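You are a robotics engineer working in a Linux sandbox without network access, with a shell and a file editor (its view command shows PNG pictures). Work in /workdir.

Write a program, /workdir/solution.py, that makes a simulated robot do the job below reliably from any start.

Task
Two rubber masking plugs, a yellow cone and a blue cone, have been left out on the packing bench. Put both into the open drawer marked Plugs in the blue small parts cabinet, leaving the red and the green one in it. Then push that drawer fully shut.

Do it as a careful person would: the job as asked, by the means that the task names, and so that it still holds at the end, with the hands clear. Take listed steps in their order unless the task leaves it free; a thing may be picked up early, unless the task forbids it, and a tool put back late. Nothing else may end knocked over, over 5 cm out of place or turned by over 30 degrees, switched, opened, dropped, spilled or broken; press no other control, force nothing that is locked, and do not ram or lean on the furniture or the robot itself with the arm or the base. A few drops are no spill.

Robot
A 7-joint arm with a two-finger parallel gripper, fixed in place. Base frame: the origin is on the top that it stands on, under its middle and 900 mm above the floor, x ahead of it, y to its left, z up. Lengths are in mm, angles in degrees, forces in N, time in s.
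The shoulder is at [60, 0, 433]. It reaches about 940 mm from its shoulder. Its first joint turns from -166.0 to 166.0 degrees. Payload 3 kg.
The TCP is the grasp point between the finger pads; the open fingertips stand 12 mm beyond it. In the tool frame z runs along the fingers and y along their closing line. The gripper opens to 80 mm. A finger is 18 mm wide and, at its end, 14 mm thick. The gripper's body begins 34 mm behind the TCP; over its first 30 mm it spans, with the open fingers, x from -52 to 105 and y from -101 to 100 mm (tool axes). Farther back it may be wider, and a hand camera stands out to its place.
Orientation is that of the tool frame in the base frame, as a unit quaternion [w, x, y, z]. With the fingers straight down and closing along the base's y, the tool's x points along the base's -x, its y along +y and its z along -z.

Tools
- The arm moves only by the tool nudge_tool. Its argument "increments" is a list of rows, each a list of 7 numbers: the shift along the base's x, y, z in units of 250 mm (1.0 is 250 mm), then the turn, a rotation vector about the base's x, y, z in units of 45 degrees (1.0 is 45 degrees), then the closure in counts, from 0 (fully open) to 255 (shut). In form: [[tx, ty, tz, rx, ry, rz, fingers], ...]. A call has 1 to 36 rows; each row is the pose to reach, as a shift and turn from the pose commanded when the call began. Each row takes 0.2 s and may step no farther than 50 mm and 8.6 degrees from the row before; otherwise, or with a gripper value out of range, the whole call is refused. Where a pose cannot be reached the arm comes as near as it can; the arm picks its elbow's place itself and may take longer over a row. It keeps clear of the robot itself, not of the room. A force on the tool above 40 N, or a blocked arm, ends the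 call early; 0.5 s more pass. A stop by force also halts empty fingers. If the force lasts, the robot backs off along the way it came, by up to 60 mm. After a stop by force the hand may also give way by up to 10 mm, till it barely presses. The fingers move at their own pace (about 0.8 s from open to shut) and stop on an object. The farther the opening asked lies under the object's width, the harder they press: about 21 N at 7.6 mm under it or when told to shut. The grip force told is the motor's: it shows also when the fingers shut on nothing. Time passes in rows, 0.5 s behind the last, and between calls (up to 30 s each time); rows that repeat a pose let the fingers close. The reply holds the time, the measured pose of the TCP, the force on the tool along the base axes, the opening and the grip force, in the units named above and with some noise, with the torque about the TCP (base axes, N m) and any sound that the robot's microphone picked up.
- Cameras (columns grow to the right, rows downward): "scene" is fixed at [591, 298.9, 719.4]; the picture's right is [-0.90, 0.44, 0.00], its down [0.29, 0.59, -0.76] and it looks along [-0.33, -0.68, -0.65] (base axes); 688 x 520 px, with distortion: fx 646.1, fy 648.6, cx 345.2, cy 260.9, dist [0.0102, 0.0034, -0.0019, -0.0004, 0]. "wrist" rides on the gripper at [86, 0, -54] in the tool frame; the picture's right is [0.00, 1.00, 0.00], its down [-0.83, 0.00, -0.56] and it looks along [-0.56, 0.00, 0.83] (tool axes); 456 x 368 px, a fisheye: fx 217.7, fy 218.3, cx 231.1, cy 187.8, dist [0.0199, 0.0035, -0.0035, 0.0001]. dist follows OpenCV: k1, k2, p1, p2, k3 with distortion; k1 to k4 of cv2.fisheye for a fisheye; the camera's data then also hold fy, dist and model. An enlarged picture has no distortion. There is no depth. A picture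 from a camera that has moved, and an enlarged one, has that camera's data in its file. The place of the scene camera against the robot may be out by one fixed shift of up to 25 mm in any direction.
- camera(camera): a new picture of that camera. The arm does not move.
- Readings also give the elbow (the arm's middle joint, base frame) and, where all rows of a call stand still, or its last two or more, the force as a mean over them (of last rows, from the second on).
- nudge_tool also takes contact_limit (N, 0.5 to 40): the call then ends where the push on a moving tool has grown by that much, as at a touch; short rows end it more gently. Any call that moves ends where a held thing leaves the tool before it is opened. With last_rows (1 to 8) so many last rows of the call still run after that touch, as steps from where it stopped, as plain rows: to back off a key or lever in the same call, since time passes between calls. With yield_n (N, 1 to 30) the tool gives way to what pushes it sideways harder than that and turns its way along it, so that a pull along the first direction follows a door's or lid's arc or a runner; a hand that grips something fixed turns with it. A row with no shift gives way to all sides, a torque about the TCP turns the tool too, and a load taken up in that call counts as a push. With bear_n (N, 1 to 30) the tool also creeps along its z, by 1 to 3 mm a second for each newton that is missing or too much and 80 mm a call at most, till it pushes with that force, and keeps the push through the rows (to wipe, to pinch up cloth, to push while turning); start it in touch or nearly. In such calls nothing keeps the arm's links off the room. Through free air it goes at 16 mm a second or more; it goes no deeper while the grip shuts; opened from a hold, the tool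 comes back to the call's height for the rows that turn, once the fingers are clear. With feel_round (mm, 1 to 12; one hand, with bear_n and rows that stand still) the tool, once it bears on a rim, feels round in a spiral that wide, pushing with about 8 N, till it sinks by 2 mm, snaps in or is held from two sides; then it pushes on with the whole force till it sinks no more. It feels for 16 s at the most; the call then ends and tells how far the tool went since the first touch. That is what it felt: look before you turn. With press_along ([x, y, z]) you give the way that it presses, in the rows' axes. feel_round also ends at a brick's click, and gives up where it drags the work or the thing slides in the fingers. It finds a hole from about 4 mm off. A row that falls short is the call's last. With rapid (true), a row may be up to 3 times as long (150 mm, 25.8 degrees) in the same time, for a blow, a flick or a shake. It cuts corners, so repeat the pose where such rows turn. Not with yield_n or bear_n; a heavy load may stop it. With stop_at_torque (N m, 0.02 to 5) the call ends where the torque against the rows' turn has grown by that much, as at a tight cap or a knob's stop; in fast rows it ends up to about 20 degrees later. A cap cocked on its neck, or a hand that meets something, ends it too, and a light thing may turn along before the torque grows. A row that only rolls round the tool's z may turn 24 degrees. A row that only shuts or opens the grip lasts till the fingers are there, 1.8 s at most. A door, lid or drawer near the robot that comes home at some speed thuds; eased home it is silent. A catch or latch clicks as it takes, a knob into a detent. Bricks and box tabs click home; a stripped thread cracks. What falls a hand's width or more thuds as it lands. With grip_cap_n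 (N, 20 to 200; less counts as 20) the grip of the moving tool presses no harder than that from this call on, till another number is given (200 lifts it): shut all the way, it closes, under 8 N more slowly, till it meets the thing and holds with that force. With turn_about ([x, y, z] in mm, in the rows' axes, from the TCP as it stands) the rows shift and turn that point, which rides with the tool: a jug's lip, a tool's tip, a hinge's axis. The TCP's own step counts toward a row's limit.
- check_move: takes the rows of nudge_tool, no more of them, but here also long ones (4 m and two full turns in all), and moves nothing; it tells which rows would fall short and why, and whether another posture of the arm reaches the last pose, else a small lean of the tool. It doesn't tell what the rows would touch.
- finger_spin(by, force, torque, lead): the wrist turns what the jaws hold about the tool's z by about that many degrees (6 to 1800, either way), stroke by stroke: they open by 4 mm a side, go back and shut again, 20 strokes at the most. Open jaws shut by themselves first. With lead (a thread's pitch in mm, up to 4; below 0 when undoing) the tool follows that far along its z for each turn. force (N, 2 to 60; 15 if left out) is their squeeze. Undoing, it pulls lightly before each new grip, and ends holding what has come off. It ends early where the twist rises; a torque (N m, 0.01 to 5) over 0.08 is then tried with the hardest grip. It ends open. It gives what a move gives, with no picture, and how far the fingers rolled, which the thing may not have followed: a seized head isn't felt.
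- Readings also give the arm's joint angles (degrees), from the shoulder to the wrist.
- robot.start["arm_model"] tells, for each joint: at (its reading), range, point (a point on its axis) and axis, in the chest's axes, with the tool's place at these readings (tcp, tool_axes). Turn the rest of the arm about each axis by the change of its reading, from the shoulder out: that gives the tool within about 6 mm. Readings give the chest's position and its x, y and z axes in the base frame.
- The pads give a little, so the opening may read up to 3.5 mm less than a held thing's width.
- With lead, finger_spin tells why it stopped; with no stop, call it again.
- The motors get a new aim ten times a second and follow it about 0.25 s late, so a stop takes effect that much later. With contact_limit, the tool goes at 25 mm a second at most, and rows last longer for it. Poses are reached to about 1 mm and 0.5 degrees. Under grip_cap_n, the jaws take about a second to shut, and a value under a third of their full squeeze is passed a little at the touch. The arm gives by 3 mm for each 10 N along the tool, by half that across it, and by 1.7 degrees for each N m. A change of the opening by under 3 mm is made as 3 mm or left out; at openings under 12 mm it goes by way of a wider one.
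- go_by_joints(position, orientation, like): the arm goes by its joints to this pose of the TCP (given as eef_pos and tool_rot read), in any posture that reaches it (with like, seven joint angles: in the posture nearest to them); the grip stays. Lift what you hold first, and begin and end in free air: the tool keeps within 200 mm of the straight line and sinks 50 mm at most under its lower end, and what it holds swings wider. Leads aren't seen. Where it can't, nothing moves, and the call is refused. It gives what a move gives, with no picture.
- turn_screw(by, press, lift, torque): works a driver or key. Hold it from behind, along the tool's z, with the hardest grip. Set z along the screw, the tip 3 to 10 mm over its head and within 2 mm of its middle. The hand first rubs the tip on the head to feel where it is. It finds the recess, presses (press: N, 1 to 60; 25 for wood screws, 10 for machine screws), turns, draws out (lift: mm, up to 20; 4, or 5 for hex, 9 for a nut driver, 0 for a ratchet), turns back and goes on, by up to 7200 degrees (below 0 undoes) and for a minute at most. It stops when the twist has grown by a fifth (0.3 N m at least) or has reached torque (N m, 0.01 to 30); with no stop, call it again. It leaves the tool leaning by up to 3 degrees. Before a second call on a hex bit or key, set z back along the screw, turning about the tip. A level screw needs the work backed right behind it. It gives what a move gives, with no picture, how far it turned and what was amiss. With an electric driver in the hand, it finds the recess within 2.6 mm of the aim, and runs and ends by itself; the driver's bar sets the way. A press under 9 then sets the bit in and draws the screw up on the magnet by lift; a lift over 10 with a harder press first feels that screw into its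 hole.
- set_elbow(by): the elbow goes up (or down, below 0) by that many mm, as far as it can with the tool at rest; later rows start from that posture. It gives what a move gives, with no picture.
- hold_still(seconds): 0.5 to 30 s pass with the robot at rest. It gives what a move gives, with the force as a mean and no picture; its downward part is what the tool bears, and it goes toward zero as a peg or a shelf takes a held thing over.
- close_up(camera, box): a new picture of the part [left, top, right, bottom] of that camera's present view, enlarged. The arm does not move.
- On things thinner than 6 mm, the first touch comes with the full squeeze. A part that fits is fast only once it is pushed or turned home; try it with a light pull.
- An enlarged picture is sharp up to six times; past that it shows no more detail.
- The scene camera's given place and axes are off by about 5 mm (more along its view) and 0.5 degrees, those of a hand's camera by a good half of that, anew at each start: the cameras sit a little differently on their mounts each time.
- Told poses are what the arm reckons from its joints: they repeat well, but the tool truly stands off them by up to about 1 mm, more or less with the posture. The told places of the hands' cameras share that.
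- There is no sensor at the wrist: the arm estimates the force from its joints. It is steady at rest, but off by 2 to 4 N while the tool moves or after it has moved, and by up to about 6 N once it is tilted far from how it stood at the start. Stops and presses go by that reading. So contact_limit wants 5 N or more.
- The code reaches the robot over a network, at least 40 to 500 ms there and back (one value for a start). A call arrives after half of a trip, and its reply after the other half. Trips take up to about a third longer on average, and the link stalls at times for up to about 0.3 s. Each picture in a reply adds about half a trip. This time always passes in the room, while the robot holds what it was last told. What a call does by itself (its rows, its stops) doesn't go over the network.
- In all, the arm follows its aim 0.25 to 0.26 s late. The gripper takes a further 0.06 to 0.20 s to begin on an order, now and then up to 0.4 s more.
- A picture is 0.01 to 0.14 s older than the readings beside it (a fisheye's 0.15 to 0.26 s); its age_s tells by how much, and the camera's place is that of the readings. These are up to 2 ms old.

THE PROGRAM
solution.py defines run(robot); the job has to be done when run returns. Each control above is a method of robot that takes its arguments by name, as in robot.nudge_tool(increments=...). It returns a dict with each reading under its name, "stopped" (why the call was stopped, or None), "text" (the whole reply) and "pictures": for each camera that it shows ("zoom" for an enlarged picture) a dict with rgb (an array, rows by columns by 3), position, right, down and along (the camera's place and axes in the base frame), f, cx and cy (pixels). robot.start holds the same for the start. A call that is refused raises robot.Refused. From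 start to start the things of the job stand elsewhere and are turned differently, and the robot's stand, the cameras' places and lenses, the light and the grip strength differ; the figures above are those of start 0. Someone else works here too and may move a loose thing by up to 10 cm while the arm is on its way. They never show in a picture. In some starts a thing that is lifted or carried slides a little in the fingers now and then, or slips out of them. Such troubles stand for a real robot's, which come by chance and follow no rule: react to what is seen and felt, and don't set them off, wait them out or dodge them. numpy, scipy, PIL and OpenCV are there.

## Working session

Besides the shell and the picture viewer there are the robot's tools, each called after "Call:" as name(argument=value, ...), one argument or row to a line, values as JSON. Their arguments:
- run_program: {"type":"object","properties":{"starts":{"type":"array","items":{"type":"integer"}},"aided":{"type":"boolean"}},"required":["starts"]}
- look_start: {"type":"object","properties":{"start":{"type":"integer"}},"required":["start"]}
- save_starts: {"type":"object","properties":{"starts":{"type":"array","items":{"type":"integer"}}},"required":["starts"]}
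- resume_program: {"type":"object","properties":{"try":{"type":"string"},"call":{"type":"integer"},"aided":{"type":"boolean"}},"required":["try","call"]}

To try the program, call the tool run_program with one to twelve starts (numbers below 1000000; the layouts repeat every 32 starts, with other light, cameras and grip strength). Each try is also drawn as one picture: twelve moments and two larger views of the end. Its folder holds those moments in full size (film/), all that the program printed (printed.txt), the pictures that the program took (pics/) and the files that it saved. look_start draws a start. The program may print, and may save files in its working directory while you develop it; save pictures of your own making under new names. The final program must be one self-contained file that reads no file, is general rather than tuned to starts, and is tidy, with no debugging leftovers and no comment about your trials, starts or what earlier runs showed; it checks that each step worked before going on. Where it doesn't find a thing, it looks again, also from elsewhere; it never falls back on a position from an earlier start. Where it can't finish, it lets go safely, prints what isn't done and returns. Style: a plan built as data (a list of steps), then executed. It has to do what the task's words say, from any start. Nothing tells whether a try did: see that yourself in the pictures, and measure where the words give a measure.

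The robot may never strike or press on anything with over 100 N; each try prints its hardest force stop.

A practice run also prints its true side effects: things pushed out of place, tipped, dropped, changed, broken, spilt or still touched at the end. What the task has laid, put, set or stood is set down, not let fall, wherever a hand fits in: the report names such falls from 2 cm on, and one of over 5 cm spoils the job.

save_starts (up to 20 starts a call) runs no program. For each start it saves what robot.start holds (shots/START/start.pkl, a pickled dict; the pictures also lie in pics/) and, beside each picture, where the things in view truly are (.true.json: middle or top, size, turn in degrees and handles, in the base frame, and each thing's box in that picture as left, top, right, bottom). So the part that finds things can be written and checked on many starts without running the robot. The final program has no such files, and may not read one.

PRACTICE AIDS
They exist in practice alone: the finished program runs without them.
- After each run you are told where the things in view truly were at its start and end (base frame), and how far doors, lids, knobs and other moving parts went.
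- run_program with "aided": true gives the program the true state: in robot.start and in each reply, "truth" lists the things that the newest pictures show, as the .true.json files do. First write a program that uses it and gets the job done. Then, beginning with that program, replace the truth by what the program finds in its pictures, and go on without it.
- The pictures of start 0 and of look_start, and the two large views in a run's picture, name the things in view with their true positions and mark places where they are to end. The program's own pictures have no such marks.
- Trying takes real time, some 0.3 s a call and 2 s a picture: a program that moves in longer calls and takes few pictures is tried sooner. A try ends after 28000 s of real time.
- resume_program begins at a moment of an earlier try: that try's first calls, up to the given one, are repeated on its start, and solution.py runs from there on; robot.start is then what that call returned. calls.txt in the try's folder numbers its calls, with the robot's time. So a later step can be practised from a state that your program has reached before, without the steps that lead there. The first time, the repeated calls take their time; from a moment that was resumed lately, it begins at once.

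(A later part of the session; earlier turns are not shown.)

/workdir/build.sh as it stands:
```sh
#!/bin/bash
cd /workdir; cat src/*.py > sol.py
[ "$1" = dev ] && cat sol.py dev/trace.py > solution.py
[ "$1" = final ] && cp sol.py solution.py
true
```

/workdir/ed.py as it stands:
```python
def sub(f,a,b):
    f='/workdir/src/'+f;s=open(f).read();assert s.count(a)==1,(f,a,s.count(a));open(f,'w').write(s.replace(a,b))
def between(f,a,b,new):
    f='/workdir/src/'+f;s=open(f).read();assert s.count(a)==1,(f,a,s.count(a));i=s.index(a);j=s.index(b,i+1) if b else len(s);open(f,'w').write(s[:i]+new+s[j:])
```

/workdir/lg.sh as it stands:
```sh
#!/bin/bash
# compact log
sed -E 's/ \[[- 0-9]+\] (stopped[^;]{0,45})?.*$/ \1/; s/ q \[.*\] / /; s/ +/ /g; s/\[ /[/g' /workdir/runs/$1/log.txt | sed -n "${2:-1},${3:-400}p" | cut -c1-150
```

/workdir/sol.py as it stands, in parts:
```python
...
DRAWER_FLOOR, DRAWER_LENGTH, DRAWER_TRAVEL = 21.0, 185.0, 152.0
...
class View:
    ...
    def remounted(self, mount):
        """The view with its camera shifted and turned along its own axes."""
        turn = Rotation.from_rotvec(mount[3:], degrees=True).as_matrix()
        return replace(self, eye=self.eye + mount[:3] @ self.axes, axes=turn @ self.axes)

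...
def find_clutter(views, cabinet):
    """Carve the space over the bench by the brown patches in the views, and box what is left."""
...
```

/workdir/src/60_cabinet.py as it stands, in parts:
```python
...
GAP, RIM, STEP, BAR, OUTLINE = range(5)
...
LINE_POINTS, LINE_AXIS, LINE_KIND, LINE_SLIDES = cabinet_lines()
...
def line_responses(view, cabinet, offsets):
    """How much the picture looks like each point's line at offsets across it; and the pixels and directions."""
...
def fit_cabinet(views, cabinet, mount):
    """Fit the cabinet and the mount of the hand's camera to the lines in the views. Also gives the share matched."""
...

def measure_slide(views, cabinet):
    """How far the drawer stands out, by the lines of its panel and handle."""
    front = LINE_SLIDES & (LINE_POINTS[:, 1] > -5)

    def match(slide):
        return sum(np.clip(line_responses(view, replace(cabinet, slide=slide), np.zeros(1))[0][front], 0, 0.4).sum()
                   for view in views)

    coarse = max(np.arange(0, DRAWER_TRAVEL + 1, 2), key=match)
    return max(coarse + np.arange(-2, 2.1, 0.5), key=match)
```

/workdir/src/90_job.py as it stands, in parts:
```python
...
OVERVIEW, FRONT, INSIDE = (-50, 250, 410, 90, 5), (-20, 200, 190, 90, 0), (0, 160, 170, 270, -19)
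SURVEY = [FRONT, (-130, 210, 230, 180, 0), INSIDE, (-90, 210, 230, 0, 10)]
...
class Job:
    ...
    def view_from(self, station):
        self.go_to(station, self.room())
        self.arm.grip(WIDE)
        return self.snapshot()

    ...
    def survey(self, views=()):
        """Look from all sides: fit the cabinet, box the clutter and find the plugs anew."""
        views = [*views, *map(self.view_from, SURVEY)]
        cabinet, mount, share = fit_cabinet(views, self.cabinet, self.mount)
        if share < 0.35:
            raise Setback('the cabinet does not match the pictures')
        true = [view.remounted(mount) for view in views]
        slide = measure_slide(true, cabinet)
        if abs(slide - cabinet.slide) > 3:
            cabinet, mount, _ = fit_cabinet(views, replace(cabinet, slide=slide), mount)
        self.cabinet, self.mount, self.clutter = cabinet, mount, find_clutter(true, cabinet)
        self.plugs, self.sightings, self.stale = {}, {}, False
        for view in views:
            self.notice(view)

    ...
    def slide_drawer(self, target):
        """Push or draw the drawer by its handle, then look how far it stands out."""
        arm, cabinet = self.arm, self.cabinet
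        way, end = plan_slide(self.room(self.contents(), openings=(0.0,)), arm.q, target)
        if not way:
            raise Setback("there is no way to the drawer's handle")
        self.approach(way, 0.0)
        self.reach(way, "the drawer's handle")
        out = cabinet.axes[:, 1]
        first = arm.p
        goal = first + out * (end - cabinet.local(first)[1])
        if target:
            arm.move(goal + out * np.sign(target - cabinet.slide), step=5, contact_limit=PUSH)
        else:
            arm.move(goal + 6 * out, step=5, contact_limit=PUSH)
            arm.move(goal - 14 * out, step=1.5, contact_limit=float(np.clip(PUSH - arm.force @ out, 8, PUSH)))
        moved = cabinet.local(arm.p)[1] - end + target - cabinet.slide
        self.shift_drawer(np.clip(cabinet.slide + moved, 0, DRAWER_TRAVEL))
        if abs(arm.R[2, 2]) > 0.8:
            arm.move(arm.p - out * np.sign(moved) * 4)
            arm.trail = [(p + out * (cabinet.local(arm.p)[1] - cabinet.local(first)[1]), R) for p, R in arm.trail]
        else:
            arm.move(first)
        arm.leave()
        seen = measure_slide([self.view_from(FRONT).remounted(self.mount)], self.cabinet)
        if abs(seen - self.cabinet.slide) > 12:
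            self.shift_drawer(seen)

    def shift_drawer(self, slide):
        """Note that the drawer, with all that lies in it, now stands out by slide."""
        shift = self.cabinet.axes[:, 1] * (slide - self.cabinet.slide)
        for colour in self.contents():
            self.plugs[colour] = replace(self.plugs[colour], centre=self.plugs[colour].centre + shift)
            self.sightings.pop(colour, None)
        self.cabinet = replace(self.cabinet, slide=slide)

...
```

```bash
cd /workdir; cat > /tmp/e1.py <<'EOF'
from ed import *
between('60_cabinet.py','def measure_slide',None,'''def measure_slide(view, cabinet):
    """How far the drawer stands out: as is known, unless the lines of its panel and handle clearly show otherwise."""
    front = LINE_SLIDES & (LINE_POINTS[:, 1] > -5)
    upright = LINE_AXIS == 2
    groups = [LINE_KIND == RIM, (LINE_KIND == STEP) & upright, (LINE_KIND == STEP) & ~upright, LINE_KIND == BAR]

    def match(slide):
        response = line_responses(view, replace(cabinet, slide=slide), np.array([-0.5, 0, 0.5]))[0].max(1)
        total = sum(np.clip(response[front & group] / 0.15, 0, 1).mean() for group in groups)
        return total + 0.3 * (abs(slide - cabinet.slide) < 13)

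    seen = max(np.arange(0.0, DRAWER_TRAVEL + 1, 2), key=match)
    return seen if abs(seen - cabinet.slide) >= 13 else cabinet.slide
''')
sub('90_job.py','''        true = [view.remounted(mount) for view in views]
        slide = measure_slide(true, cabinet)
        if abs(slide - cabinet.slide) > 3:
            cabinet, mount, _ = fit_cabinet(views, replace(cabinet, slide=slide), mount)
        self.cabinet, self.mount, self.clutter = cabinet, mount, find_clutter(true, cabinet)
''','''        slide = measure_slide(views[-len(SURVEY)].remounted(mount), cabinet)
        if slide != cabinet.slide:
            cabinet, mount, _ = fit_cabinet(views, replace(cabinet, slide=slide), mount)
        self.cabinet, self.mount = cabinet, mount
        self.clutter = find_clutter([view.remounted(mount) for view in views], cabinet)
''')
sub('90_job.py','''        seen = measure_slide([self.view_from(FRONT).remounted(self.mount)], self.cabinet)
        if abs(seen - self.cabinet.slide) > 12:
            self.shift_drawer(seen)
''','''        self.shift_drawer(measure_slide(self.view_from(FRONT).remounted(self.mount), self.cabinet))
''')
EOF
python /tmp/e1.py; ./build.sh dev; cat t_all.py; nproc; (time python t_all.py 3 19 6 27 0 31) 2>&1 | tail -40
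```

```text
from lib import *
import sol as S,time,sys
from dataclasses import replace
np.set_printoptions(precision=0)
def world(s,grow=0):
    cab=truth_cab(load(s)[1],S);T=[]
    for k in (s,s+32):
        T+=load(k)[1]+json.load(open(f'shots/{k}/pics/000_wrist.true.json'))['things']
    cl=[S.Block(*cab.to_base([22,306,0])[:2],cab.yaw+45,95,60,45),S.Block(*cab.to_base([297,263,0])[:2],cab.yaw,240,180,100)]
    b=[t for t in T if t['name']=='sample box']
    if b: cl.append(S.Block(*b[0]['centre'][:2],b[0]['yaw'],77+grow,112+grow,45))
    pl=[S.Plug(np.array(t['centre']),S.UP) for t in load(s)[1] if t['name']=='masking cone' and t['centre'][2]<20]
    return cab,tuple(cl),pl
def desc(w,cab):
    if w is None: return 'NONE'
    R=w.R[-1];e=Rot.from_matrix(cab.axes.T@R@np.diag([1,-1,-1])).as_euler('ZYX',degrees=True)
    return f'gap {w.gap:.1f} m {w.merit:.0f} {cab.local(w.p[-1])} ypr {e} n {len(w.route)}/{len(w.p)}'
if __name__=='__main__':
  for s in map(int,sys.argv[1:]):
    cab,cl,pl=world(s)
    red=S.Plug(cab.to_base([3,69.5,34]),S.UP)
    q=S.postures(cab.to_base([[0,210,230]]),S.tool_axes([cab.yaw+180.]),(0,))[0][0]
    inside=[red]
    for k in (1,0):
        t0=time.time()
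        room=S.Room(cab,cl,tuple(inside+pl[:k]))
        w=S.plan_grasp(room,pl[k],q);print(s,'yb'[k],desc(w,cab),'%.0fs'%(time.time()-t0),end=' ')
        if not w: print();continue
        load_=S.held_plug(pl[k],w.p[-1],w.R[-1]);q=w.route[-1];pitch=np.degrees(np.arcsin(-w.R[-1][2,0]))
        room=replace(room,load=load_,openings=(23.,))
        if abs(pitch)>S.SQUARE:
            w=S.plan_relay(room,130,q,pitch);print('\n    relay',desc(w,cab),end=' ')
            if not w: print();continue
            q=w.route[-1];room=replace(room,load=S.Plug(np.array([0,0,8.]),-S.UP))
        w=S.plan_stowing(room,q,[]);print('| stow',f'{w.gap:.1f} {cab.local(w.p[-1])} {len(w.route)}/{len(w.p)}' if w else None,'%.0fs'%(time.time()-t0))
        if w: inside.append(S.Plug(w.p[-1]*[1,1,0]+34*S.UP,S.UP));q=w.route[-1]
    t0=time.time()
    w,v=S.plan_slide(S.Room(cab,cl,(),(0.,)),q,0);print('    shut',desc(w,cab),v and round(v),'%.0fs'%(time.time()-t0))
2
3 b gap 9.3 m 7 [-116.  194.   19.] ypr [134. -14.   8.] n 1/8 5s | stow 5.2 [-11.  98.  43.] 1/11 5s
3 y gap -2.5 m -28 [-305.  116.   31.] ypr [ 90. -18.  16.] n 2/18 6s | stow 6.9 [17. 98. 54.] 3/10 11s
    shut gap 6.5 m 8 [ -0. 186.  49.] ypr [-60. -52.   0.] n 2/6 48 1s
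19 b gap 11.2 m 10 [-68. 197.  21.] ypr [90.  0.  0.] n 1/7 1s | stow 4.0 [-11.  98.  42.] 1/11 1s
19 y gap 3.5 m -19 [-265.  208.   28.] ypr [169. -56. -24.] n 2/11 5s 
    relay gap 6.3 m 1 [-160.  151.   32.] ypr [-75. -36.  -0.] n 2/8 | stow 4.0 [17. 95. 42.] 2/13 6s
    shut gap 6.5 m 8 [ 12. 186.  49.] ypr [-120.  -52.    0.] n 1/6 48 1s
6 b gap 10.6 m 11 [-162.  140.   21.] ypr [-165.  -15.    0.] n 1/8 1s | stow 6.2 [-11.  98.  44.] 2/11 1s
6 y gap 7.6 m -1 [-382.  131.   21.] ypr [160. -47.  19.] n 2/11 5s 
    relay gap 15.2 m 13 [-198.  211.   22.] ypr [-165.  -47.    0.] n 1/7 | stow 4.0 [16. 95. 42.] 1/14 5s
    shut gap 6.5 m 9 [ -0. 186.  49.] ypr [-60. -52.   0.] n 1/6 48 1s
27 b gap 10.2 m 5 [-181.   91.   21.] ypr [52. 30. -0.] n 2/8 2s 
    relay gap 12.7 m 12 [-119.  212.   21.] ypr [60. 30. -0.] n 1/7 | stow 4.0 [-11.  98.  42.] 2/11 3s
27 y gap 6.2 m -2 [-314.   91.   26.] ypr [-64.  -9. -27.] n 2/15 4s | stow 4.5 [ 16. 101.  48.] 2/10 5s
    shut gap 6.5 m 8 [ 12. 186.  49.] ypr [-120.  -52.    0.] n 1/6 48 0s
0 b gap 11.2 m 11 [-148.  120.   21.] ypr [127.  -0.   0.] n 1/8 1s | stow 4.0 [-11.  98.  42.] 2/11 1s
0 y gap 9.4 m 5 [-352.  200.   20.] ypr [-165.  -47.   -5.] n 2/8 4s 
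    relay gap 14.0 m 13 [-198.  211.   20.] ypr [-165.  -47.    0.] n 1/7 | stow 4.0 [16. 95. 42.] 1/14 5s
    shut gap 6.5 m 9 [ -0. 186.  49.] ypr [-60. -52.   0.] n 1/6 48 1s
31 b gap 5.6 m -1 [-95. 112.  26.] ypr [ 11. -12.   0.] n 1/11 5s | stow 8.0 [-11.  98.  49.] 2/10 5s
31 y gap 10.6 m 11 [-187.  199.   21.] ypr [ 90. -15.  -0.] n 1/7 0s | stow 4.5 [ 16. 101.  44.] 2/10 1s
    shut gap 6.5 m 9 [ -0. 186.  49.] ypr [-60. -52.   0.] n 1/6 48 1s

real	0m50.698s
user	0m50.352s
sys	0m0.254s
```

Call:
run_program(
  starts=[3,19,6,31],
)

```text
start 3: the program ran to its end; ended at 434 s after 157 calls; force stops 0; side effects: masker is still touched; picture: runs/017_start3/film.png
truly, at the start (base frame, mm): masking cone middle [155.0, 106.0, 13.0], turned -20.0 degrees; parts plugs top [245.0, 413.0, 21.0], turned -90.0 degrees; masking cone middle [76.0, 293.0, 13.0], turned 0.0 degrees; plugs parts drawer middle [211.0, 413.0, 40.0], slid to 130.0 (shut 0.0, open 152.0); packing paper wad middle [-35.0, 432.0, 21.0]; size four parts drawer middle [341.0, 576.0, 298.0], slid to 0.0 (shut 0.0, open 152.0); size five parts drawer middle [341.0, 413.0, 298.0], slid to 0.0 (shut 0.0, open 152.0); shipping carton middle [10.0, 710.0, 50.0], turned -90.0 degrees; circlips parts drawer middle [341.0, 576.0, 212.0], slid to 0.0 (shut 0.0, open 152.0); rivets parts drawer middle [341.0, 413.0, 212.0], slid to 0.0 (shut 0.0, open 152.0); masking cone middle [204.0, 416.0, 34.0], turned -90.0 degrees; size three parts drawer middle [341.0, 739.0, 298.0], slid to 0.0 (shut 0.0, open 152.0); sample box middle [-20.0, 279.0, 22.0], turned -100.0 degrees; lamps parts drawer middle [341.0, 576.0, 126.0], slid to 0.0 (shut 0.0, open 152.0)
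truly, at the end (base frame, mm): parts plugs top [245.0, 413.0, 21.0], turned -90.0 degrees; masking cone middle [174.0, 381.0, 34.0], turned -45.0 degrees; plugs parts drawer middle [211.0, 413.0, 40.0], slid to 130.0 (shut 0.0, open 152.0); keys parts drawer middle [341.0, 87.0, 40.0], slid to 0.0 (shut 0.0, open 152.0); tips parts drawer middle [341.0, 87.0, 126.0], slid to 0.0 (shut 0.0, open 152.0); shims parts drawer middle [341.0, 250.0, 40.0], slid to -0.0 (shut 0.0, open 152.0); ties parts drawer middle [341.0, 250.0, 126.0], slid to 0.0 (shut 0.0, open 152.0); sample box middle [-20.0, 279.0, 22.0], turned -100.0 degrees; springs parts drawer middle [341.0, 87.0, 212.0], slid to 0.0 (shut 0.0, open 152.0); spacers parts drawer middle [341.0, -76.0, 40.0], slid to 0.0 (shut 0.0, open 152.0); collets parts drawer middle [341.0, -76.0, 126.0], slid to 0.0 (shut 0.0, open 152.0); pins parts drawer middle [341.0, 250.0, 212.0], slid to 0.0 (shut 0.0, open 152.0); masking cone middle [204.0, 416.0, 34.0], turned -90.0 degrees; seals parts drawer middle [341.0, -76.0, 212.0], slid to 0.0 (shut 0.0, open 152.0); size eight parts drawer middle [341.0, 87.0, 298.0], slid to 0.0 (shut 0.0, open 152.0); size six parts drawer middle [341.0, 250.0, 298.0], slid to 0.0 (shut 0.0, open 152.0)
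truly, parts that move: plugs parts drawer slides from 0 (shut) to 152 (open) mm: 130 at the start, 130 to 130 on the way, 130 at the end; size four parts drawer slides from 0 (shut) to 152 (open) mm: 0 at the start, 0 to 0 on the way, 0 at the end; size five parts drawer slides from 0 (shut) to 152 (open) mm: 0 at the start, 0 to 0 on the way, 0 at the end; circlips parts drawer slides from 0 (shut) to 152 (open) mm: 0 at the start, 0 to 0 on the way, 0 at the end; rivets parts drawer slides from 0 (shut) to 152 (open) mm: 0 at the start, 0 to 0 on the way, 0 at the end; size three parts drawer slides from 0 (shut) to 152 (open) mm: 0 at the start, 0 to 0 on the way, 0 at the end; lamps parts drawer slides from 0 (shut) to 152 (open) mm: 0 at the start, 0 to 0 on the way, 0 at the end; size six parts drawer slides from 0 (shut) to 152 (open) mm: 0 at the start, 0 to 0 on the way, 0 at the end
done: find the cabinet and the plugs
done: put the blue plug into the drawer
done: make room beside it
  setback: the hand has no room to take the yellow plug
  setback: the hand has no room to take the yellow plug
  setback: the hand met something on its way to the yellow plug
  setback: the hand met something on its way to the yellow plug
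  setback: the hand met something on its way to the yellow plug
not done (the hand cannot get back out): put the yellow plug into the drawer; see that the plugs are in the drawer; push the drawer shut

start 19: the program ran to its end; ended at 236 s after 115 calls; force stops 0; side effects: none; picture: runs/017_start19/film.png
truly, at the start (base frame, mm): masking cone middle [144.0, 57.0, 13.0], turned -93.0 degrees; parts plugs top [465.0, 119.0, 21.0], turned -135.0 degrees; masking cone middle [298.0, 189.0, 13.0], turned -46.0 degrees; plugs parts drawer middle [441.0, 142.0, 40.0], slid to 130.0 (shut 0.0, open 152.0); packing paper wad middle [281.0, 331.0, 21.0]; shipping carton middle [509.0, 495.0, 50.0], turned -135.0 degrees; sample box middle [178.0, 206.0, 22.0], turned -145.0 degrees; masking cone middle [438.0, 149.0, 34.0], turned -135.0 degrees; size four parts drawer middle [649.0, 166.0, 298.0], slid to 0.0 (shut 0.0, open 152.0); size five parts drawer middle [533.0, 51.0, 298.0], slid to 0.0 (shut 0.0, open 152.0)
truly, at the end (base frame, mm): plugs parts drawer middle [533.0, 51.0, 40.0], slid to -0.0 (shut 0.0, open 152.0); packing paper wad middle [281.0, 331.0, 21.0]; sample box middle [178.0, 206.0, 22.0], turned -145.0 degrees; rivets parts drawer middle [533.0, 51.0, 212.0], slid to 0.0 (shut 0.0, open 152.0); clips parts drawer middle [533.0, 51.0, 126.0], slid to 0.0 (shut 0.0, open 152.0); size five parts drawer middle [533.0, 51.0, 298.0], slid to 0.0 (shut 0.0, open 152.0); pins parts drawer middle [418.0, -65.0, 212.0], slid to 0.0 (shut 0.0, open 152.0); ties parts drawer middle [418.0, -65.0, 126.0], slid to 0.0 (shut 0.0, open 152.0); size six parts drawer middle [418.0, -65.0, 298.0], slid to 0.0 (shut 0.0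, open 152.0); circlips parts drawer middle [649.0, 166.0, 212.0], slid to 0.0 (shut 0.0, open 152.0); lamps parts drawer middle [649.0, 166.0, 126.0], slid to 0.0 (shut 0.0, open 152.0); shims parts drawer middle [418.0, -65.0, 40.0], slid to -0.0 (shut 0.0, open 152.0); size four parts drawer middle [649.0, 166.0, 298.0], slid to 0.0 (shut 0.0, open 152.0); caps parts drawer middle [649.0, 166.0, 40.0], slid to 0.0 (shut 0.0, open 152.0); shipping carton middle [509.0, 495.0, 50.0], turned -135.0 degrees; steel shim middle [472.0, -116.0, 22.0], turned -127.0 degrees
truly, parts that move: plugs parts drawer slides from 0 (shut) to 152 (open) mm: 130 at the start, -0 to 130 on the way, -0 at the end; size four parts drawer slides from 0 (shut) to 152 (open) mm: 0 at the start, 0 to 0 on the way, 0 at the end; size five parts drawer slides from 0 (shut) to 152 (open) mm: 0 at the start, 0 to 0 on the way, 0 at the end; size six parts drawer slides from 0 (shut) to 152 (open) mm: 0 at the start, 0 to 0 on the way, 0 at the end; rivets parts drawer slides from 0 (shut) to 152 (open) mm: 0 at the start, 0 to 0 on the way, 0 at the end; pins parts drawer slides from 0 (shut) to 152 (open) mm: 0 at the start, 0 to 0 on the way, 0 at the end; circlips parts drawer slides from 0 (shut) to 152 (open) mm: 0 at the start, 0 to 0 on the way, 0 at the end; clips parts drawer slides from 0 (shut) to 152 (open) mm: 0 at the start, 0 to 0 on the way, 0 at the end
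done: find the cabinet and the plugs
  setback: the blue plug is not where it was
done: put the blue plug into the drawer
done: make room beside it
done: put the yellow plug into the drawer
done: see that the plugs are in the drawer
done: push the drawer shut

start 6: the program ran to its end; ended at 554 s after 179 calls; force stops 0; side effects: none; picture: runs/017_start6/film.png
truly, at the start (base frame, mm): masking cone middle [128.0, -143.0, 13.0], turned 111.0 degrees; parts plugs top [513.0, -245.0, 21.0], turned 180.0 degrees; masking cone middle [350.0, -134.0, 13.0], turned -48.0 degrees; plugs parts drawer middle [513.0, -211.0, 40.0], slid to 130.0 (shut 0.0, open 152.0); packing paper wad middle [532.0, 35.0, 21.0]; sample box middle [248.0, 20.0, 22.0], turned 170.0 degrees; shipping carton middle [810.0, -10.0, 50.0], turned 180.0 degrees; masking cone middle [516.0, -204.0, 34.0], turned -180.0 degrees
truly, at the end (base frame, mm): masking cone middle [62.0, -156.0, 13.0], turned 104.0 degrees; parts plugs top [513.0, -245.0, 21.0], turned 180.0 degrees; masking cone middle [476.0, -179.0, 30.0], turned -91.0 degrees; plugs parts drawer middle [513.0, -211.0, 40.0], slid to 129.9 (shut 0.0, open 152.0); packing paper wad middle [532.0, 35.0, 21.0]; masking cone middle [516.0, -205.0, 34.0], turned -180.0 degrees; sample box middle [248.0, 20.0, 22.0], turned 170.0 degrees; pins parts drawer middle [350.0, -341.0, 212.0], slid to 0.0 (shut 0.0, open 152.0); rivets parts drawer middle [513.0, -341.0, 212.0], slid to 0.0 (shut 0.0, open 152.0); size six parts drawer middle [350.0, -341.0, 298.0], slid to 0.0 (shut 0.0, open 152.0); size five parts drawer middle [513.0, -341.0, 298.0], slid to 0.0 (shut 0.0, open 152.0); ties parts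 drawer middle [350.0, -341.0, 126.0], slid to 0.0 (shut 0.0, open 152.0); clips parts drawer middle [513.0, -341.0, 126.0], slid to 0.0 (shut 0.0, open 152.0); masking cone middle [512.0, -286.0, 34.0], turned 177.0 degrees; shims parts drawer middle [350.0, -341.0, 40.0], slid to -0.0 (shut 0.0, open 152.0); springs parts drawer middle [187.0, -341.0, 212.0], slid to 0.0 (shut 0.0, open 152.0)
truly, parts that move: plugs parts drawer slides from 0 (shut) to 152 (open) mm: 130 at the start, 129.9 to 130 on the way, 129.9 at the end; size five parts drawer slides from 0 (shut) to 152 (open) mm: 0 at the start, 0 to 0 on the way, 0 at the end; size six parts drawer slides from 0 (shut) to 152 (open) mm: 0 at the start, 0 to 0 on the way, 0 at the end; rivets parts drawer slides from 0 (shut) to 152 (open) mm: 0 at the start, 0 to 0 on the way, 0 at the end; pins parts drawer slides from 0 (shut) to 152 (open) mm: 0 at the start, 0 to 0 on the way, 0 at the end; size four parts drawer slides from 0 (shut) to 152 (open) mm: 0 at the start, 0 to 0 on the way, 0 at the end; clips parts drawer slides from 0 (shut) to 152 (open) mm: 0 at the start, 0 to 0 on the way, 0 at the end; circlips parts drawer slides from 0 (shut) to 152 (open) mm: 0 at the start, 0 to 0 on the way, 0 at the end
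done: find the cabinet and the plugs
  setback: a move was stopped (the held thing left the tool; the commanded pose is now the measured one)
done: put the blue plug into the drawer
done: make room beside it
  setback: the yellow plug is not between the fingers
  setback: the hand has no room to take the yellow plug
  setback: the hand has no room to take the yellow plug
  setback: the hand has no room to take the yellow plug
  setback: the hand has no room to take the yellow plug
  setback: the hand has no room to take the yellow plug
  setback: the hand has no room to take the yellow plug
  setback: the hand has no room to take the yellow plug
  setback: the hand has no room to take the yellow plug
  setback: the hand has no room to take the yellow plug
  setback: the hand has no room to take the yellow plug
  setback: the hand has no room to take the yellow plug
  setback: the hand has no room to take the yellow plug
  setback: the hand has no room to take the yellow plug
not done (the hand has no room to take the yellow plug): put the yellow plug into the drawer; see that the plugs are in the drawer; push the drawer shut

start 31: the program ran to its end; ended at 348 s after 167 calls; force stops 0; side effects: none; picture: runs/017_start31/film.png
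truly, at the start (base frame, mm): masking cone middle [326.0, -74.0, 13.0], turned -9.0 degrees; parts plugs top [513.0, -245.0, 21.0], turned 180.0 degrees; masking cone middle [420.0, -161.0, 13.0], turned -59.0 degrees; plugs parts drawer middle [513.0, -211.0, 40.0], slid to 130.0 (shut 0.0, open 152.0); packing paper wad middle [532.0, 35.0, 21.0]; sample box middle [374.0, 20.0, 22.0], turned 170.0 degrees; size five parts drawer middle [513.0, -341.0, 298.0], slid to 0.0 (shut 0.0, open 152.0); masking cone middle [516.0, -204.0, 34.0], turned -180.0 degrees; rivets parts drawer middle [513.0, -341.0, 212.0], slid to 0.0 (shut 0.0, open 152.0); size six parts drawer middle [350.0, -341.0, 298.0], slid to 0.0 (shut 0.0, open 152.0); pins parts drawer middle [350.0, -341.0, 212.0], slid to 0.0 (shut 0.0, open 152.0); size four parts drawer middle [676.0, -341.0, 298.0], slid to 0.0 (shut 0.0, open 152.0)
truly, at the end (base frame, mm): plugs parts drawer middle [513.0, -341.0, 40.0], slid to -0.0 (shut 0.0, open 152.0); packing paper wad middle [532.0, 35.0, 21.0]; sample box middle [374.0, 20.0, 22.0], turned 170.0 degrees; rivets parts drawer middle [513.0, -341.0, 212.0], slid to 0.0 (shut 0.0, open 152.0); clips parts drawer middle [513.0, -341.0, 126.0], slid to 0.0 (shut 0.0, open 152.0); size five parts drawer middle [513.0, -341.0, 298.0], slid to 0.0 (shut 0.0, open 152.0); pins parts drawer middle [350.0, -341.0, 212.0], slid to 0.0 (shut 0.0, open 152.0); masking cone middle [516.0, -334.0, 34.0], turned -180.0 degrees; ties parts drawer middle [350.0, -341.0, 126.0], slid to 0.0 (shut 0.0, open 152.0); size six parts drawer middle [350.0, -341.0, 298.0], slid to 0.0 (shut 0.0, open 152.0); circlips parts drawer middle [676.0, -341.0, 212.0], slid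 to 0.0 (shut 0.0, open 152.0); lamps parts drawer middle [676.0, -341.0, 126.0], slid to 0.0 (shut 0.0, open 152.0); shims parts drawer middle [350.0, -341.0, 40.0], slid to 0.0 (shut 0.0, open 152.0); size four parts drawer middle [676.0, -341.0, 298.0], slid to 0.0 (shut 0.0, open 152.0); caps parts drawer middle [676.0, -341.0, 40.0], slid to 0.0 (shut 0.0, open 152.0); shipping carton middle [810.0, -10.0, 50.0], turned 180.0 degrees
truly, parts that move: plugs parts drawer slides from 0 (shut) to 152 (open) mm: 130 at the start, -0 to 130.6 on the way, -0 at the end; size five parts drawer slides from 0 (shut) to 152 (open) mm: 0 at the start, 0 to 0 on the way, 0 at the end; rivets parts drawer slides from 0 (shut) to 152 (open) mm: 0 at the start, 0 to 0 on the way, 0 at the end; size six parts drawer slides from 0 (shut) to 152 (open) mm: 0 at the start, 0 to 0 on the way, 0 at the end; pins parts drawer slides from 0 (shut) to 152 (open) mm: 0 at the start, 0 to 0 on the way, 0 at the end; size four parts drawer slides from 0 (shut) to 152 (open) mm: 0 at the start, 0 to 0 on the way, 0 at the end; circlips parts drawer slides from 0 (shut) to 152 (open) mm: 0 at the start, 0 to 0 on the way, 0 at the end; clips parts drawer slides from 0 (shut) to 152 (open) mm: 0 at the start, 0 to 0 on the way, 0 at the end
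done: find the cabinet and the plugs
  setback: the blue plug is not where it was
done: put the blue plug into the drawer
done: make room beside it
  setback: a move was stopped (the held thing left the tool; the commanded pose is now the measured one)
done: put the yellow plug into the drawer
done: see that the plugs are in the drawer
done: push the drawer shut
```

```bash
cd /workdir; ./lg.sh 017_start6 | grep -v "^ see" | sed -n 30,110p
```

```text
 47 nudge [-10.8 98.7 41.1] w 29.4 F [1.3, 0.5, 1.7] 
 48 nudge [-9.7 116. 141. ] w 29.4 F [0.6, 0.3, 0.4] 
 51 nudge [-0.1 160.5 169.9] w 79.5 F [-0.3, 0.1, 0.8] 
done: put the blue plug into the drawer
plan_sweep gap 3.5 m 10 [24.7 97.7 41.5] ypr [90. 0. -0.] s 131 n 2/11 0s
 55 nudge [24.7 118.6 137.6] w 0.0 F [1.7, 1.5, 0.1] 
 56 nudge [24.6 97.2 66.6] w 0.0 F [1.4, 1.3, 0.5] 
 57 nudge [24.6 97.8 41.7] w 0.0 F [1.6, 1.3, 0.6] 
 58 nudge [-11.1 97.5 41.8] w 0.0 F [1.4, 0.6, 0.2] 
 59 nudge [24.8 97.5 41. ] w 0.0 F [0.5, 0.8, -0.5] 
 60 nudge [24.5 118.6 138.3] w 0.0 F [0.2, -0.5, -0.5] 
 64 nudge [-0.4 159.6 170. ] w 79.8 F [1.3, -0.2, 0.5] 
done: make room beside it
plan_grasp gap 7.6 m -1 [-382.5 131.6 21.2] ypr [160. -47. 19.] s 131 n 2/11 5s
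 68 nudge [-325. 164.2 104.4] w 36.1 F [-0.6, 2.8, 0.9] 
 70 nudge [-367.5 142.6 55.9] w 36.1 F [0.0, 2.3, 1.2] 
 72 nudge [-379.7 130.9 21.6] w 36.1 F [0.5, 3.4, 2.0] stopped in row 4: the force on the tool changed by a
 73 nudge [-379.7 130.9 21.5] w 0.0 F [0.6, 3.0, 1.8] 
 74 nudge [-324.7 164.5 104.9] w 0.0 F [-0.7, 3.1, 1.5] 
 setback: the yellow plug is not between the fingers
 76 nudge [-20.4 200.4 189.6] w 79.8 F [0.9, 0.5, 1.0] 
fit_cabinet (array([514.6, -275. , 0.1, 130.6]), array([0.9, 0. , 2.9, -0.1, -0.1, -0. ]), np.float64(0.63))
measure_slide 130.55588266560017
find_clutter [[252, 16, 79, 107, 79, 47], [537, 31, 45, 54, 90, 37], [798, -25, 0, 234, 213, 95]]
plan_grasp NONE 4s
plan_grasp NONE 5s
 setback: the hand has no room to take the yellow plug
fit_cabinet (array([515.1, -274.8, 0.2, 130.4]), array([1.1, 0.2, 3. , -0.2, -0.1, 0. ]), np.float64(0.64))
measure_slide 130.36007368738194
find_clutter [[252, 16, 79, 106, 83, 47], [537, 31, 45, 52, 90, 37], [795, -24, 0, 228, 207, 92]]
plan_grasp NONE 5s
plan_grasp NONE 4s
 setback: the hand has no room to take the yellow plug
fit_cabinet (array([515. , -274.8, 0.2, 130.3]), array([1. , 0. , 3. , -0.1, -0.2, 0. ]), np.float64(0.63))
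measure_slide 130.2752497034697
find_clutter [[249, 17, 79, 108, 85, 44], [538, 32, 45, 56, 95, 39], [798, -25, 0, 228, 210, 92]]
plan_grasp NONE 4s
plan_grasp NONE 4s
 setback: the hand has no room to take the yellow plug
fit_cabinet (array([514.4, -274.7, 0. , 130.4]), array([1. , 0.1, 3. , -0.1, -0.2, -0.1]), np.float64(0.63))
measure_slide 130.3845162869513
find_clutter [[251, 17, 79, 106, 81, 47], [538, 31, 45, 54, 92, 38], [802, -23, 0, 237, 216, 96]]
plan_grasp NONE 4s
plan_grasp NONE 5s
 setback: the hand has no room to take the yellow plug
fit_cabinet (array([514.5, -274.8, 0.1, 130.3]), array([0.9, 0. , 3.1, -0.1, -0.1, -0.1]), np.float64(0.63))
measure_slide 130.26946464750375
find_clutter [[246, 18, 79, 110, 91, 45], [538, 32, 45, 56, 95, 39], [796, -23, 0, 225, 216, 91]]
plan_grasp NONE 4s
plan_grasp NONE 4s
 setback: the hand has no room to take the yellow plug
fit_cabinet (array([515.3, -274.8, 0.4, 130.6]), array([0.5, 0.2, 2.4, -0.2, -0.3, 0.2]), np.float64(0.62))
measure_slide 130.56617379238045
find_clutter [[244, 18, 80, 111, 92, 45], [537, 32, 45, 56, 95, 39], [799, -25, 0, 231, 210, 94]]
plan_grasp NONE 4s
plan_grasp NONE 5s
 setback: the hand has no room to take the yellow plug
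fit_cabinet (array([515. , -274.8, 0.2, 130.6]), array([0.6, 0.3, 2.9, -0.2, -0.2, 0. ]), np.float64(0.63))
measure_slide 130.59740059104146
find_clutter [[248, 17, 80, 108, 85, 44], [539, 32, 45, 56, 97, 40], [795, -25, 0, 222, 210, 90]]
plan_grasp NONE 4s
plan_grasp NONE 4s
 setback: the hand has no room to take the yellow plug
fit_cabinet (array([514.7, -274.7, 0.2, 130.3]), array([1. , 0.2, 2.9, -0.1, -0.2, -0. ]), np.float64(0.63))
measure_slide 130.32746992147844
find_clutter [[252, 16, 79, 106, 81, 47], [538, 31, 39, 54, 92, 38], [802, -25, 0, 237, 210, 96]]
plan_grasp NONE 4s
plan_grasp NONE 4s
 setback: the hand has no room to take the yellow plug
fit_cabinet (array([514.9, -274.8, 0.2, 130.5]), array([0.8, 0. , 3.2, -0.2, -0.2, 0. ]), np.float64(0.63))
measure_slide 130.5194295368884
find_clutter [[249, 17, 80, 108, 86, 44], [537, 33, 45, 56, 92, 38], [795, -25, 89, 206, 230, 93]]
plan_grasp NONE 4s
plan_grasp NONE 4s
 setback: the hand has no room to take the yellow plug
fit_cabinet (array([515. , -274.6, 0.2, 130.4]), array([0.6, 0.3, 2.8, -0.2, -0.3, 0. ]), np.float64(0.64))
measure_slide 130.3627523816357
find_clutter [[252, 16, 81, 107, 83, 47], [539, 32, 45, 56, 97, 40], [800, -25, 0, 234, 216, 95]]
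plan_grasp NONE 4s
plan_grasp NONE 4s
 setback: the hand has no room to take the yellow plug
```

```bash
cd /workdir; grep -n "plan_grasp\|setback" runs/017_start3/log.txt; sed -n '/no room/,$p' runs/017_start3/log.txt | grep -v "  see" | cut -c1-200 | tail -62
```

```text
13:plan_grasp gap 8.6 m 3 [-118.   194.9   20.1] ypr [137. -10.   1.] s 130 n 1/8 q [117.  20. -19. 159.  55.  14.  -5.] 9s
39:plan_grasp NONE 15s
40:plan_grasp NONE 7s
41:  setback: the hand has no room to take the yellow plug
49:plan_grasp NONE 11s
50:plan_grasp NONE 12s
51:  setback: the hand has no room to take the yellow plug
59:plan_grasp gap -2.7 m -32 [-305.   117.4   31.3] ypr [ 89. -18.  17.] s 130 n 2/17 q [ 58.  19.  25. 167. 108. -16. -32.] 12s
60:plan_grasp gap -2.7 m -34 [-305.   118.2   31.7] ypr [ 88. -17.  17.] s 66 n 2/21 q [ 96.  25.  -8. 164. 107.  -4. -18.] 16s
66:  setback: the hand met something on its way to the yellow plug
76:plan_grasp gap -2.1 m -31 [-305.3  117.5   31.5] ypr [ 89. -18.  17.] s 130 n 2/17 q [ 59.  21.  22. 168. 102. -14. -26.] 9s
77:plan_grasp gap -2.3 m -32 [-305.4  116.4   31.1] ypr [ 90. -18.  17.] s 66 n 2/29 q [155.  52. -65. 146.  59.  55.  33.] 15s
83:  setback: the hand met something on its way to the yellow plug
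93:plan_grasp gap -1.9 m -30 [-305.4  118.6   31.6] ypr [ 89. -18.  17.] s 130 n 2/17 q [117.  31. -25. 165. 108.   3. -13.] 7s
94:plan_grasp gap -2.2 m -30 [-305.5  118.3   31.1] ypr [ 89. -18.  17.] s 66 n 2/19 q [124.  22. -35. 168. 117.   3. -31.] 6s
100:  setback: the hand met something on its way to the yellow plug
110:plan_grasp gap -2.4 m -32 [-307.   116.4   31.6] ypr [ 90. -18.  17.] s 130 n 2/19 q [ 73.  24.  10. 163. 115. -17. -37.] 14s
111:plan_grasp NONE 14s
  setback: the hand has no room to take the yellow plug
fit_cabinet (array([272.7, 414.7,  90.1, 130. ]), array([ 0.4, -1.6,  1.4,  0.2, -0.1, -0.2]), np.float64(0.62))
measure_slide 129.99194088721282
find_clutter [[-20, 282, 80, 81, 113, 47], [-34, 438, 45, 95, 54, 39], [15, 696, 85, 234, 219, 95]]
plan_grasp NONE 11s
plan_grasp NONE 12s
  setback: the hand has no room to take the yellow plug
fit_cabinet (array([272.4, 415.9,  90.5, 129.9]), array([-0.4, -1.6,  1.3,  0.2, -0.3,  0.3]), np.float64(0.67))
measure_slide 129.8750767674016
find_clutter [[-20, 281, 81, 80, 113, 47], [-34, 438, 37, 92, 56, 38], [9, 696, 85, 236, 211, 96]]
plan_grasp gap -2.7 m -32 [-305.   117.4   31.3] ypr [ 89. -18.  17.] s 130 n 2/17 q [ 58.  19.  25. 167. 108. -16. -32.] 12s
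plan_grasp gap -2.7 m -34 [-305.   118.2   31.7] ypr [ 88. -17.  17.] s 66 n 2/21 q [ 96.  25.  -8. 164. 107.  -4. -18.] 16s
 72 nudge [-260.1   95.2  132.7] w 35.7 F [-1.6, 0.0, -1.9] [ 61  19  22 166 110 -15 -35]  
 74 nudge [-298.9  107.8   70.7] w 35.7 F [-1.2, 0.8, 1.1] [ 73  30   0 166  94   5 -20]  
 76 nudge [-300.   109.8   69.5] w 35.7 F [-0.2, -2.1, 1.1] [ 72  30   1 166  91   5 -18]  
  setback: the hand met something on its way to the yellow plug
 77 nudge [-259.8   95.3  132.7] w 35.7 F [-1.5, -0.5, 0.0] [ 65  19  17 166 113 -14 -38]  
 82 nudge [-20.3 200.1 190. ] w 79.8 F [-0.6, -1.0, 0.0] [ 90   6  -2 157   1  17  87]  
fit_cabinet (array([273. , 415.3,  90.3, 130.3]), array([-0.1, -2.1,  0.9,  0.3, -0.2,  0.1]), np.float64(0.69))
measure_slide 130.30063757565884
find_clutter [[-20, 281, 80, 83, 115, 47], [-33, 436, 45, 90, 52, 37], [14, 696, 87, 230, 222, 93]]
plan_grasp gap -2.1 m -31 [-305.3  117.5   31.5] ypr [ 89. -18.  17.] s 130 n 2/17 q [ 59.  21.  22. 168. 102. -14. -26.] 9s
plan_grasp gap -2.3 m -32 [-305.4  116.4   31.1] ypr [ 90. -18.  17.] s 66 n 2/29 q [155.  52. -65. 146.  59.  55.  33.] 15s
 95 nudge [-267.7   93.2  122.8] w 36.0 F [-3.2, -1.6, 0.4] [ 63  21  18 167 105 -13 -28]  
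 97 nudge [-298.   106.    71.9] w 36.0 F [-0.1, -0.7, 0.8] [ 86  30  -9 166  98   9 -21]  
 99 nudge [-299.2  106.3   70.9] w 36.0 F [-1.0, -1.1, 1.0] [ 86  30  -9 166  99   9 -22]  
  setback: the hand met something on its way to the yellow plug
 100 nudge [-267.4   93.   122.9] w 36.0 F [0.4, -1.2, -2.2] [ 65  21  16 166 111 -13 -35]  
 106 nudge [-20.  199.9 190. ] w 79.8 F [0.0, -0.3, 0.4] [ 87   6   1 157   0  17  88]  
fit_cabinet (array([272.6, 416.3,  90.5, 130.2]), array([-0.2, -2. ,  0.8,  0.2, -0.3,  0.3]), np.float64(0.67))
measure_slide 130.2418708209111
find_clutter [[-21, 281, 82, 80, 115, 47], [-34, 437, 45, 95, 54, 39], [11, 698, 87, 236, 212, 96]]
plan_grasp gap -1.9 m -30 [-305.4  118.6   31.6] ypr [ 89. -18.  17.] s 130 n 2/17 q [117.  31. -25. 165. 108.   3. -13.] 7s
plan_grasp gap -2.2 m -30 [-305.5  118.3   31.1] ypr [ 89. -18.  17.] s 66 n 2/19 q [124.  22. -35. 168. 117.   3. -31.] 6s
 119 nudge [-261.4   81.1  103.1] w 36.0 F [-1.5, 0.5, -1.0] [116  31 -24 165 110   2 -16]  
 121 nudge [-311.9  102.4   67.9] w 36.0 F [-1.5, -1.6, 0.7] [103  35 -19 166  99  14 -17]  
 123 nudge [-310.5  110.9   42.5] w 36.0 F [-0.2, -2.8, 1.6] [ 98  40 -19 163  93  21 -16]  
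  setback: the hand met something on its way to the yellow plug
 124 nudge [-261.6   81.1  102.7] w 36.0 F [-0.4, -1.3, 0.6] [112  30 -22 164 112   1 -19]  
 129 nudge [-20.1 200.  190.3] w 80.1 F [-0.4, 0.0, -1.1] [ 87   6   1 157  -1  18  88]  
fit_cabinet (array([273. , 415.5,  90.4, 130.2]), array([ 0.1, -1.9,  0.7,  0.3, -0.2,  0.2]), np.float64(0.71))
measure_slide 130.1887362646716
find_clutter [[-20, 282, 81, 81, 113, 47], [-33, 438, 45, 97, 56, 40], [15, 695, 85, 234, 218, 95]]
plan_grasp gap -2.4 m -32 [-307.   116.4   31.6] ypr [ 90. -18.  17.] s 130 n 2/19 q [ 73.  24.  10. 163. 115. -17. -37.] 14s
plan_grasp NONE 14s
 143 nudge [-269.5   86.3  124.5] w 36.0 F [-1.2, -1.1, -0.1] [ 69  24  14 164 110 -18 -32]  
 145 nudge [-296.7  100.5   70.2] w 36.0 F [-1.5, -1.4, 0.6] [ 88  33  -6 165  97   2 -16]  
 147 nudge [-310.8  109.2   45.2] w 36.0 F [-1.3, -1.9, 0.6] [ 78  37  -4 164  86   9 -15]  
 148 nudge [-306.9  115.4   35.5] w 36.0 F [-1.7, -1.5, 0.1] [ 76  38  -4 162  83  12 -16]  
 149 nudge [-307.5  115.1   37. ] w 0.0 F [-3.3, -1.8, 13.0] [ 76  38  -5 162  82  12 -16]  
 150 nudge [-307.5  115.2   37.1] w 0.0 F [-1.4, -0.9, 6.0] [ 76  38  -5 162  82  12 -15]  
 151 nudge [-307.2  115.2   36.9] w 0.0 F [-1.1, 0.3, 7.4] [ 76  38  -5 162  82  12 -16]  
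 152 nudge [-307.2  115.2   36.9] w 0.0 F [-1.1, 0.1, 6.9] [ 76  38  -5 162  82  12 -16]  
 153 nudge [-307.2  115.2   36.9] w 0.0 F [-1.2, 0.1, 6.9] [ 76  38  -5 162  82  12 -16]  
not done (the hand cannot get back out): put the yellow plug into the drawer; see that the plugs are in the drawer; push the drawer shut
 154 nudge [-307.2  115.2   36.9] w 0.0 F [-1.1, 0.2, 6.9] [ 76  38  -5 162  82  12 -16]  
 155 nudge [-307.2  115.2   36.9] w 0.0 F [-1.2, 0.0, 6.8] [ 76  38  -5 162  82  12 -16]  
 156 nudge [-307.3  115.2   36.9] w 0.0 F [-1.1, 0.1, 6.8] [ 76  38  -5 162  82  12 -16]  
 157 nudge [-307.3  115.2   36.9] w 0.0 F [-0.9, 0.1, 6.9] [ 76  38  -5 162  82  12 -16]  
real 713s
```

```bash
cd /workdir; grep -n "" runs/017_start6/log.txt | sed -n '8,100p' | cut -c1-260 | grep -n -i "see\|nudge\|plan" | sed -n 28,62p; grep -n "^7[0-4]\b" runs/017_start6/calls.txt | cut -c1-600; echo; grep -n "^\(76\|123\|14[7-9]\|15[0-2]\)\b" runs/017_start3/calls.txt | cut -c1-900
```

```text
34:41: 45 nudge [-11.7  98.2  64.1] w 23.5 F [1.3, -0.2, 0.3] [ 14  42 -26 130  60  20  25]  
35:42: 46 nudge [-10.8  98.8  41.2] w 23.5 F [-3.7, 4.4, 17.0] [ 11  46 -23 128  62  19  23]  
36:43: 47 nudge [-10.8  98.7  41.1] w 29.4 F [1.3, 0.5, 1.7] [ 11  46 -23 128  62  19  23]  
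37:44: 48 nudge [ -9.7 116.  141. ] w 29.4 F [0.6, 0.3, 0.4] [ 25  30 -38 138  47  25  37]  
38:45: 51 nudge [ -0.1 160.5 169.9] w 79.5 F [-0.3, 0.1, 0.8] [-11  18  -2 141 -48  24 -58]  
39:46:  see y[-385.5  131.5   13. ]x4 r[ 2.6 69.4 34. ]x4 g[ -1.5 -11.2  34. ]x3 b[-8.3 97.7 30.5][ 1.  -0.  -0.1]x1
41:48:plan_sweep gap 3.5 m 10 [24.7 97.7 41.5] ypr [90.  0. -0.] s 131 n 2/11 q [  5.  28. -19. 134.  25.  21.  54.] 0s
42:49: 55 nudge [ 24.7 118.6 137.6] w 0.0 F [1.7, 1.5, 0.1] [  5  28 -19 134  25  22  54]  
43:50: 56 nudge [24.6 97.2 66.6] w 0.0 F [1.4, 1.3, 0.5] [ -4  39 -12 128  31  15  47]  
44:51: 57 nudge [24.6 97.8 41.7] w 0.0 F [1.6, 1.3, 0.6] [ -6  43 -10 126  32  13  46]  
45:52: 58 nudge [-11.1  97.5  41.8] w 0.0 F [1.4, 0.6, 0.2] [ -8  41  -8 132  34   8  42]  
46:53: 59 nudge [24.8 97.5 41. ] w 0.0 F [0.5, 0.8, -0.5] [ -5  44 -10 126  32  13  46]  
47:54: 60 nudge [ 24.5 118.6 138.3] w 0.0 F [0.2, -0.5, -0.5] [  5  28 -20 134  25  22  54]  
48:55: 64 nudge [ -0.4 159.6 170. ] w 79.8 F [1.3, -0.2, 0.5] [-11  18  -2 141 -49  24 -58]  
49:56:  see y[-385.   131.4   13. ]x4 r[ 2.7 69.5 34. ]x4 g[-1.4 -3.8 34. ]x4 b[-36.1  96.4  30.5][ 1.   0.1 -0.1]x1
51:58:plan_grasp gap 7.6 m -1 [-382.5  131.6   21.2] ypr [160. -47.  19.] s 131 n 2/11 q [-45.  24.  16. 161. -41.  51.  26.] 5s
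52:59: 68 nudge [-325.   164.2  104.4] w 36.1 F [-0.6, 2.8, 0.9] [-42  23  14 161 -40  50  26]  
53:60:  see y[-385.   131.4   13. ]x4 r[ 2.7 69.5 34. ]x4 g[-1.4 -3.8 34. ]x4 b[-36.1  96.4  30.5][ 1.   0.1 -0.1]x1
54:61: 70 nudge [-367.5  142.6   55.9] w 36.1 F [0.0, 2.3, 1.2] [-41  34   3 159 -55  42  32]  
55:62:  see y[-385.   131.4   13. ]x4 r[ 2.7 69.5 34. ]x4 g[-1.4 -3.8 34. ]x4 b[-36.1  96.4  30.5][ 1.   0.1 -0.1]x1
56:63: 72 nudge [-379.7  130.9   21.6] w 36.1 F [0.5, 3.4, 2.0] [-41  42   0 154 -61  39  36] stopped in row 4: the force on the tool changed by as much as was asked; the commanded pos 
57:64: 73 nudge [-379.7  130.9   21.5] w 0.0 F [0.6, 3.0, 1.8] [-41  42  -1 154 -61  39  36]  
58:65: 74 nudge [-324.7  164.5  104.9] w 0.0 F [-0.7, 3.1, 1.5] [-42  23  14 161 -40  50  25]  
60:67: 76 nudge [-20.4 200.4 189.6] w 79.8 F [0.9, 0.5, 1.0] [ -9  11   0 149   1  20  79]  
64:71:  see y[-450.1  118.1   13. ]x1 r[ 2.4 70.1 34. ]x1 g[ -1.4 -15.5  34. ]x1
65:72:  see y[-450.1  118.1   13. ]x1 r[ 2.4 70.1 34. ]x1 g[ -1.4 -15.5  34. ]x1
66:73:  see y[-450.1  118.1   13. ]x1 r[ 2.6 69.5 34. ]x2 g[-2.6 -3.2 30.5][-0.9 -0.3 -0.1]x1 b[-36.5  96.2  30.5][ 1.   0.  -0.1]x1
67:74:  see y[-450.8  118.8   13. ]x2 r[ 2.5 69.4 34. ]x3 g[ -1.4 -11.9  34. ]x2 b[-36.5  96.2  30.5][ 1.   0.  -0.1]x2
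68:75:plan_grasp NONE 4s
69:76:plan_grasp NONE 5s
74:81:  see y[-452.7  117.9   13. ]x1 r[ 2.4 69.4 34. ]x1 g[ -1.4 -16.6  34. ]x1
75:82:  see y[-452.7  117.9   13. ]x1 r[ 2.4 69.4 34. ]x1 g[ -1.4 -16.6  34. ]x1
76:83:  see y[-452.7  117.9   13. ]x1 r[ 2.7 69.1 34. ]x2 g[-0.1 -3.5 30.5][ 1.  -0.3 -0.1]x1 b[-36.4  95.6  30.5][ 1.   0.  -0.1]x1
77:84:  see y[-449.5  119.2   13. ]x2 r[ 2.6 68.9 34. ]x3 g[ -1.5 -12.2  34. ]x2 b[-36.3  95.6  30.5][ 1.   0.  -0.1]x2
78:85:plan_grasp NONE 5s
70:70 159.5 s nudge_tool
71:71 159.8 s camera
72:72 162.8 s nudge_tool
73:73 165.3 s nudge_tool
74:74 168.3 s nudge_tool

76:76 227.0 s nudge_tool
123:123 348.7 s nudge_tool
147:147 424.3 s nudge_tool
148:148 425.7 s nudge_tool
149:149 427.9 s nudge_tool
150:150 428.7 s nudge_tool
151:151 429.5 s nudge_tool
152:152 430.3 s nudge_tool
```

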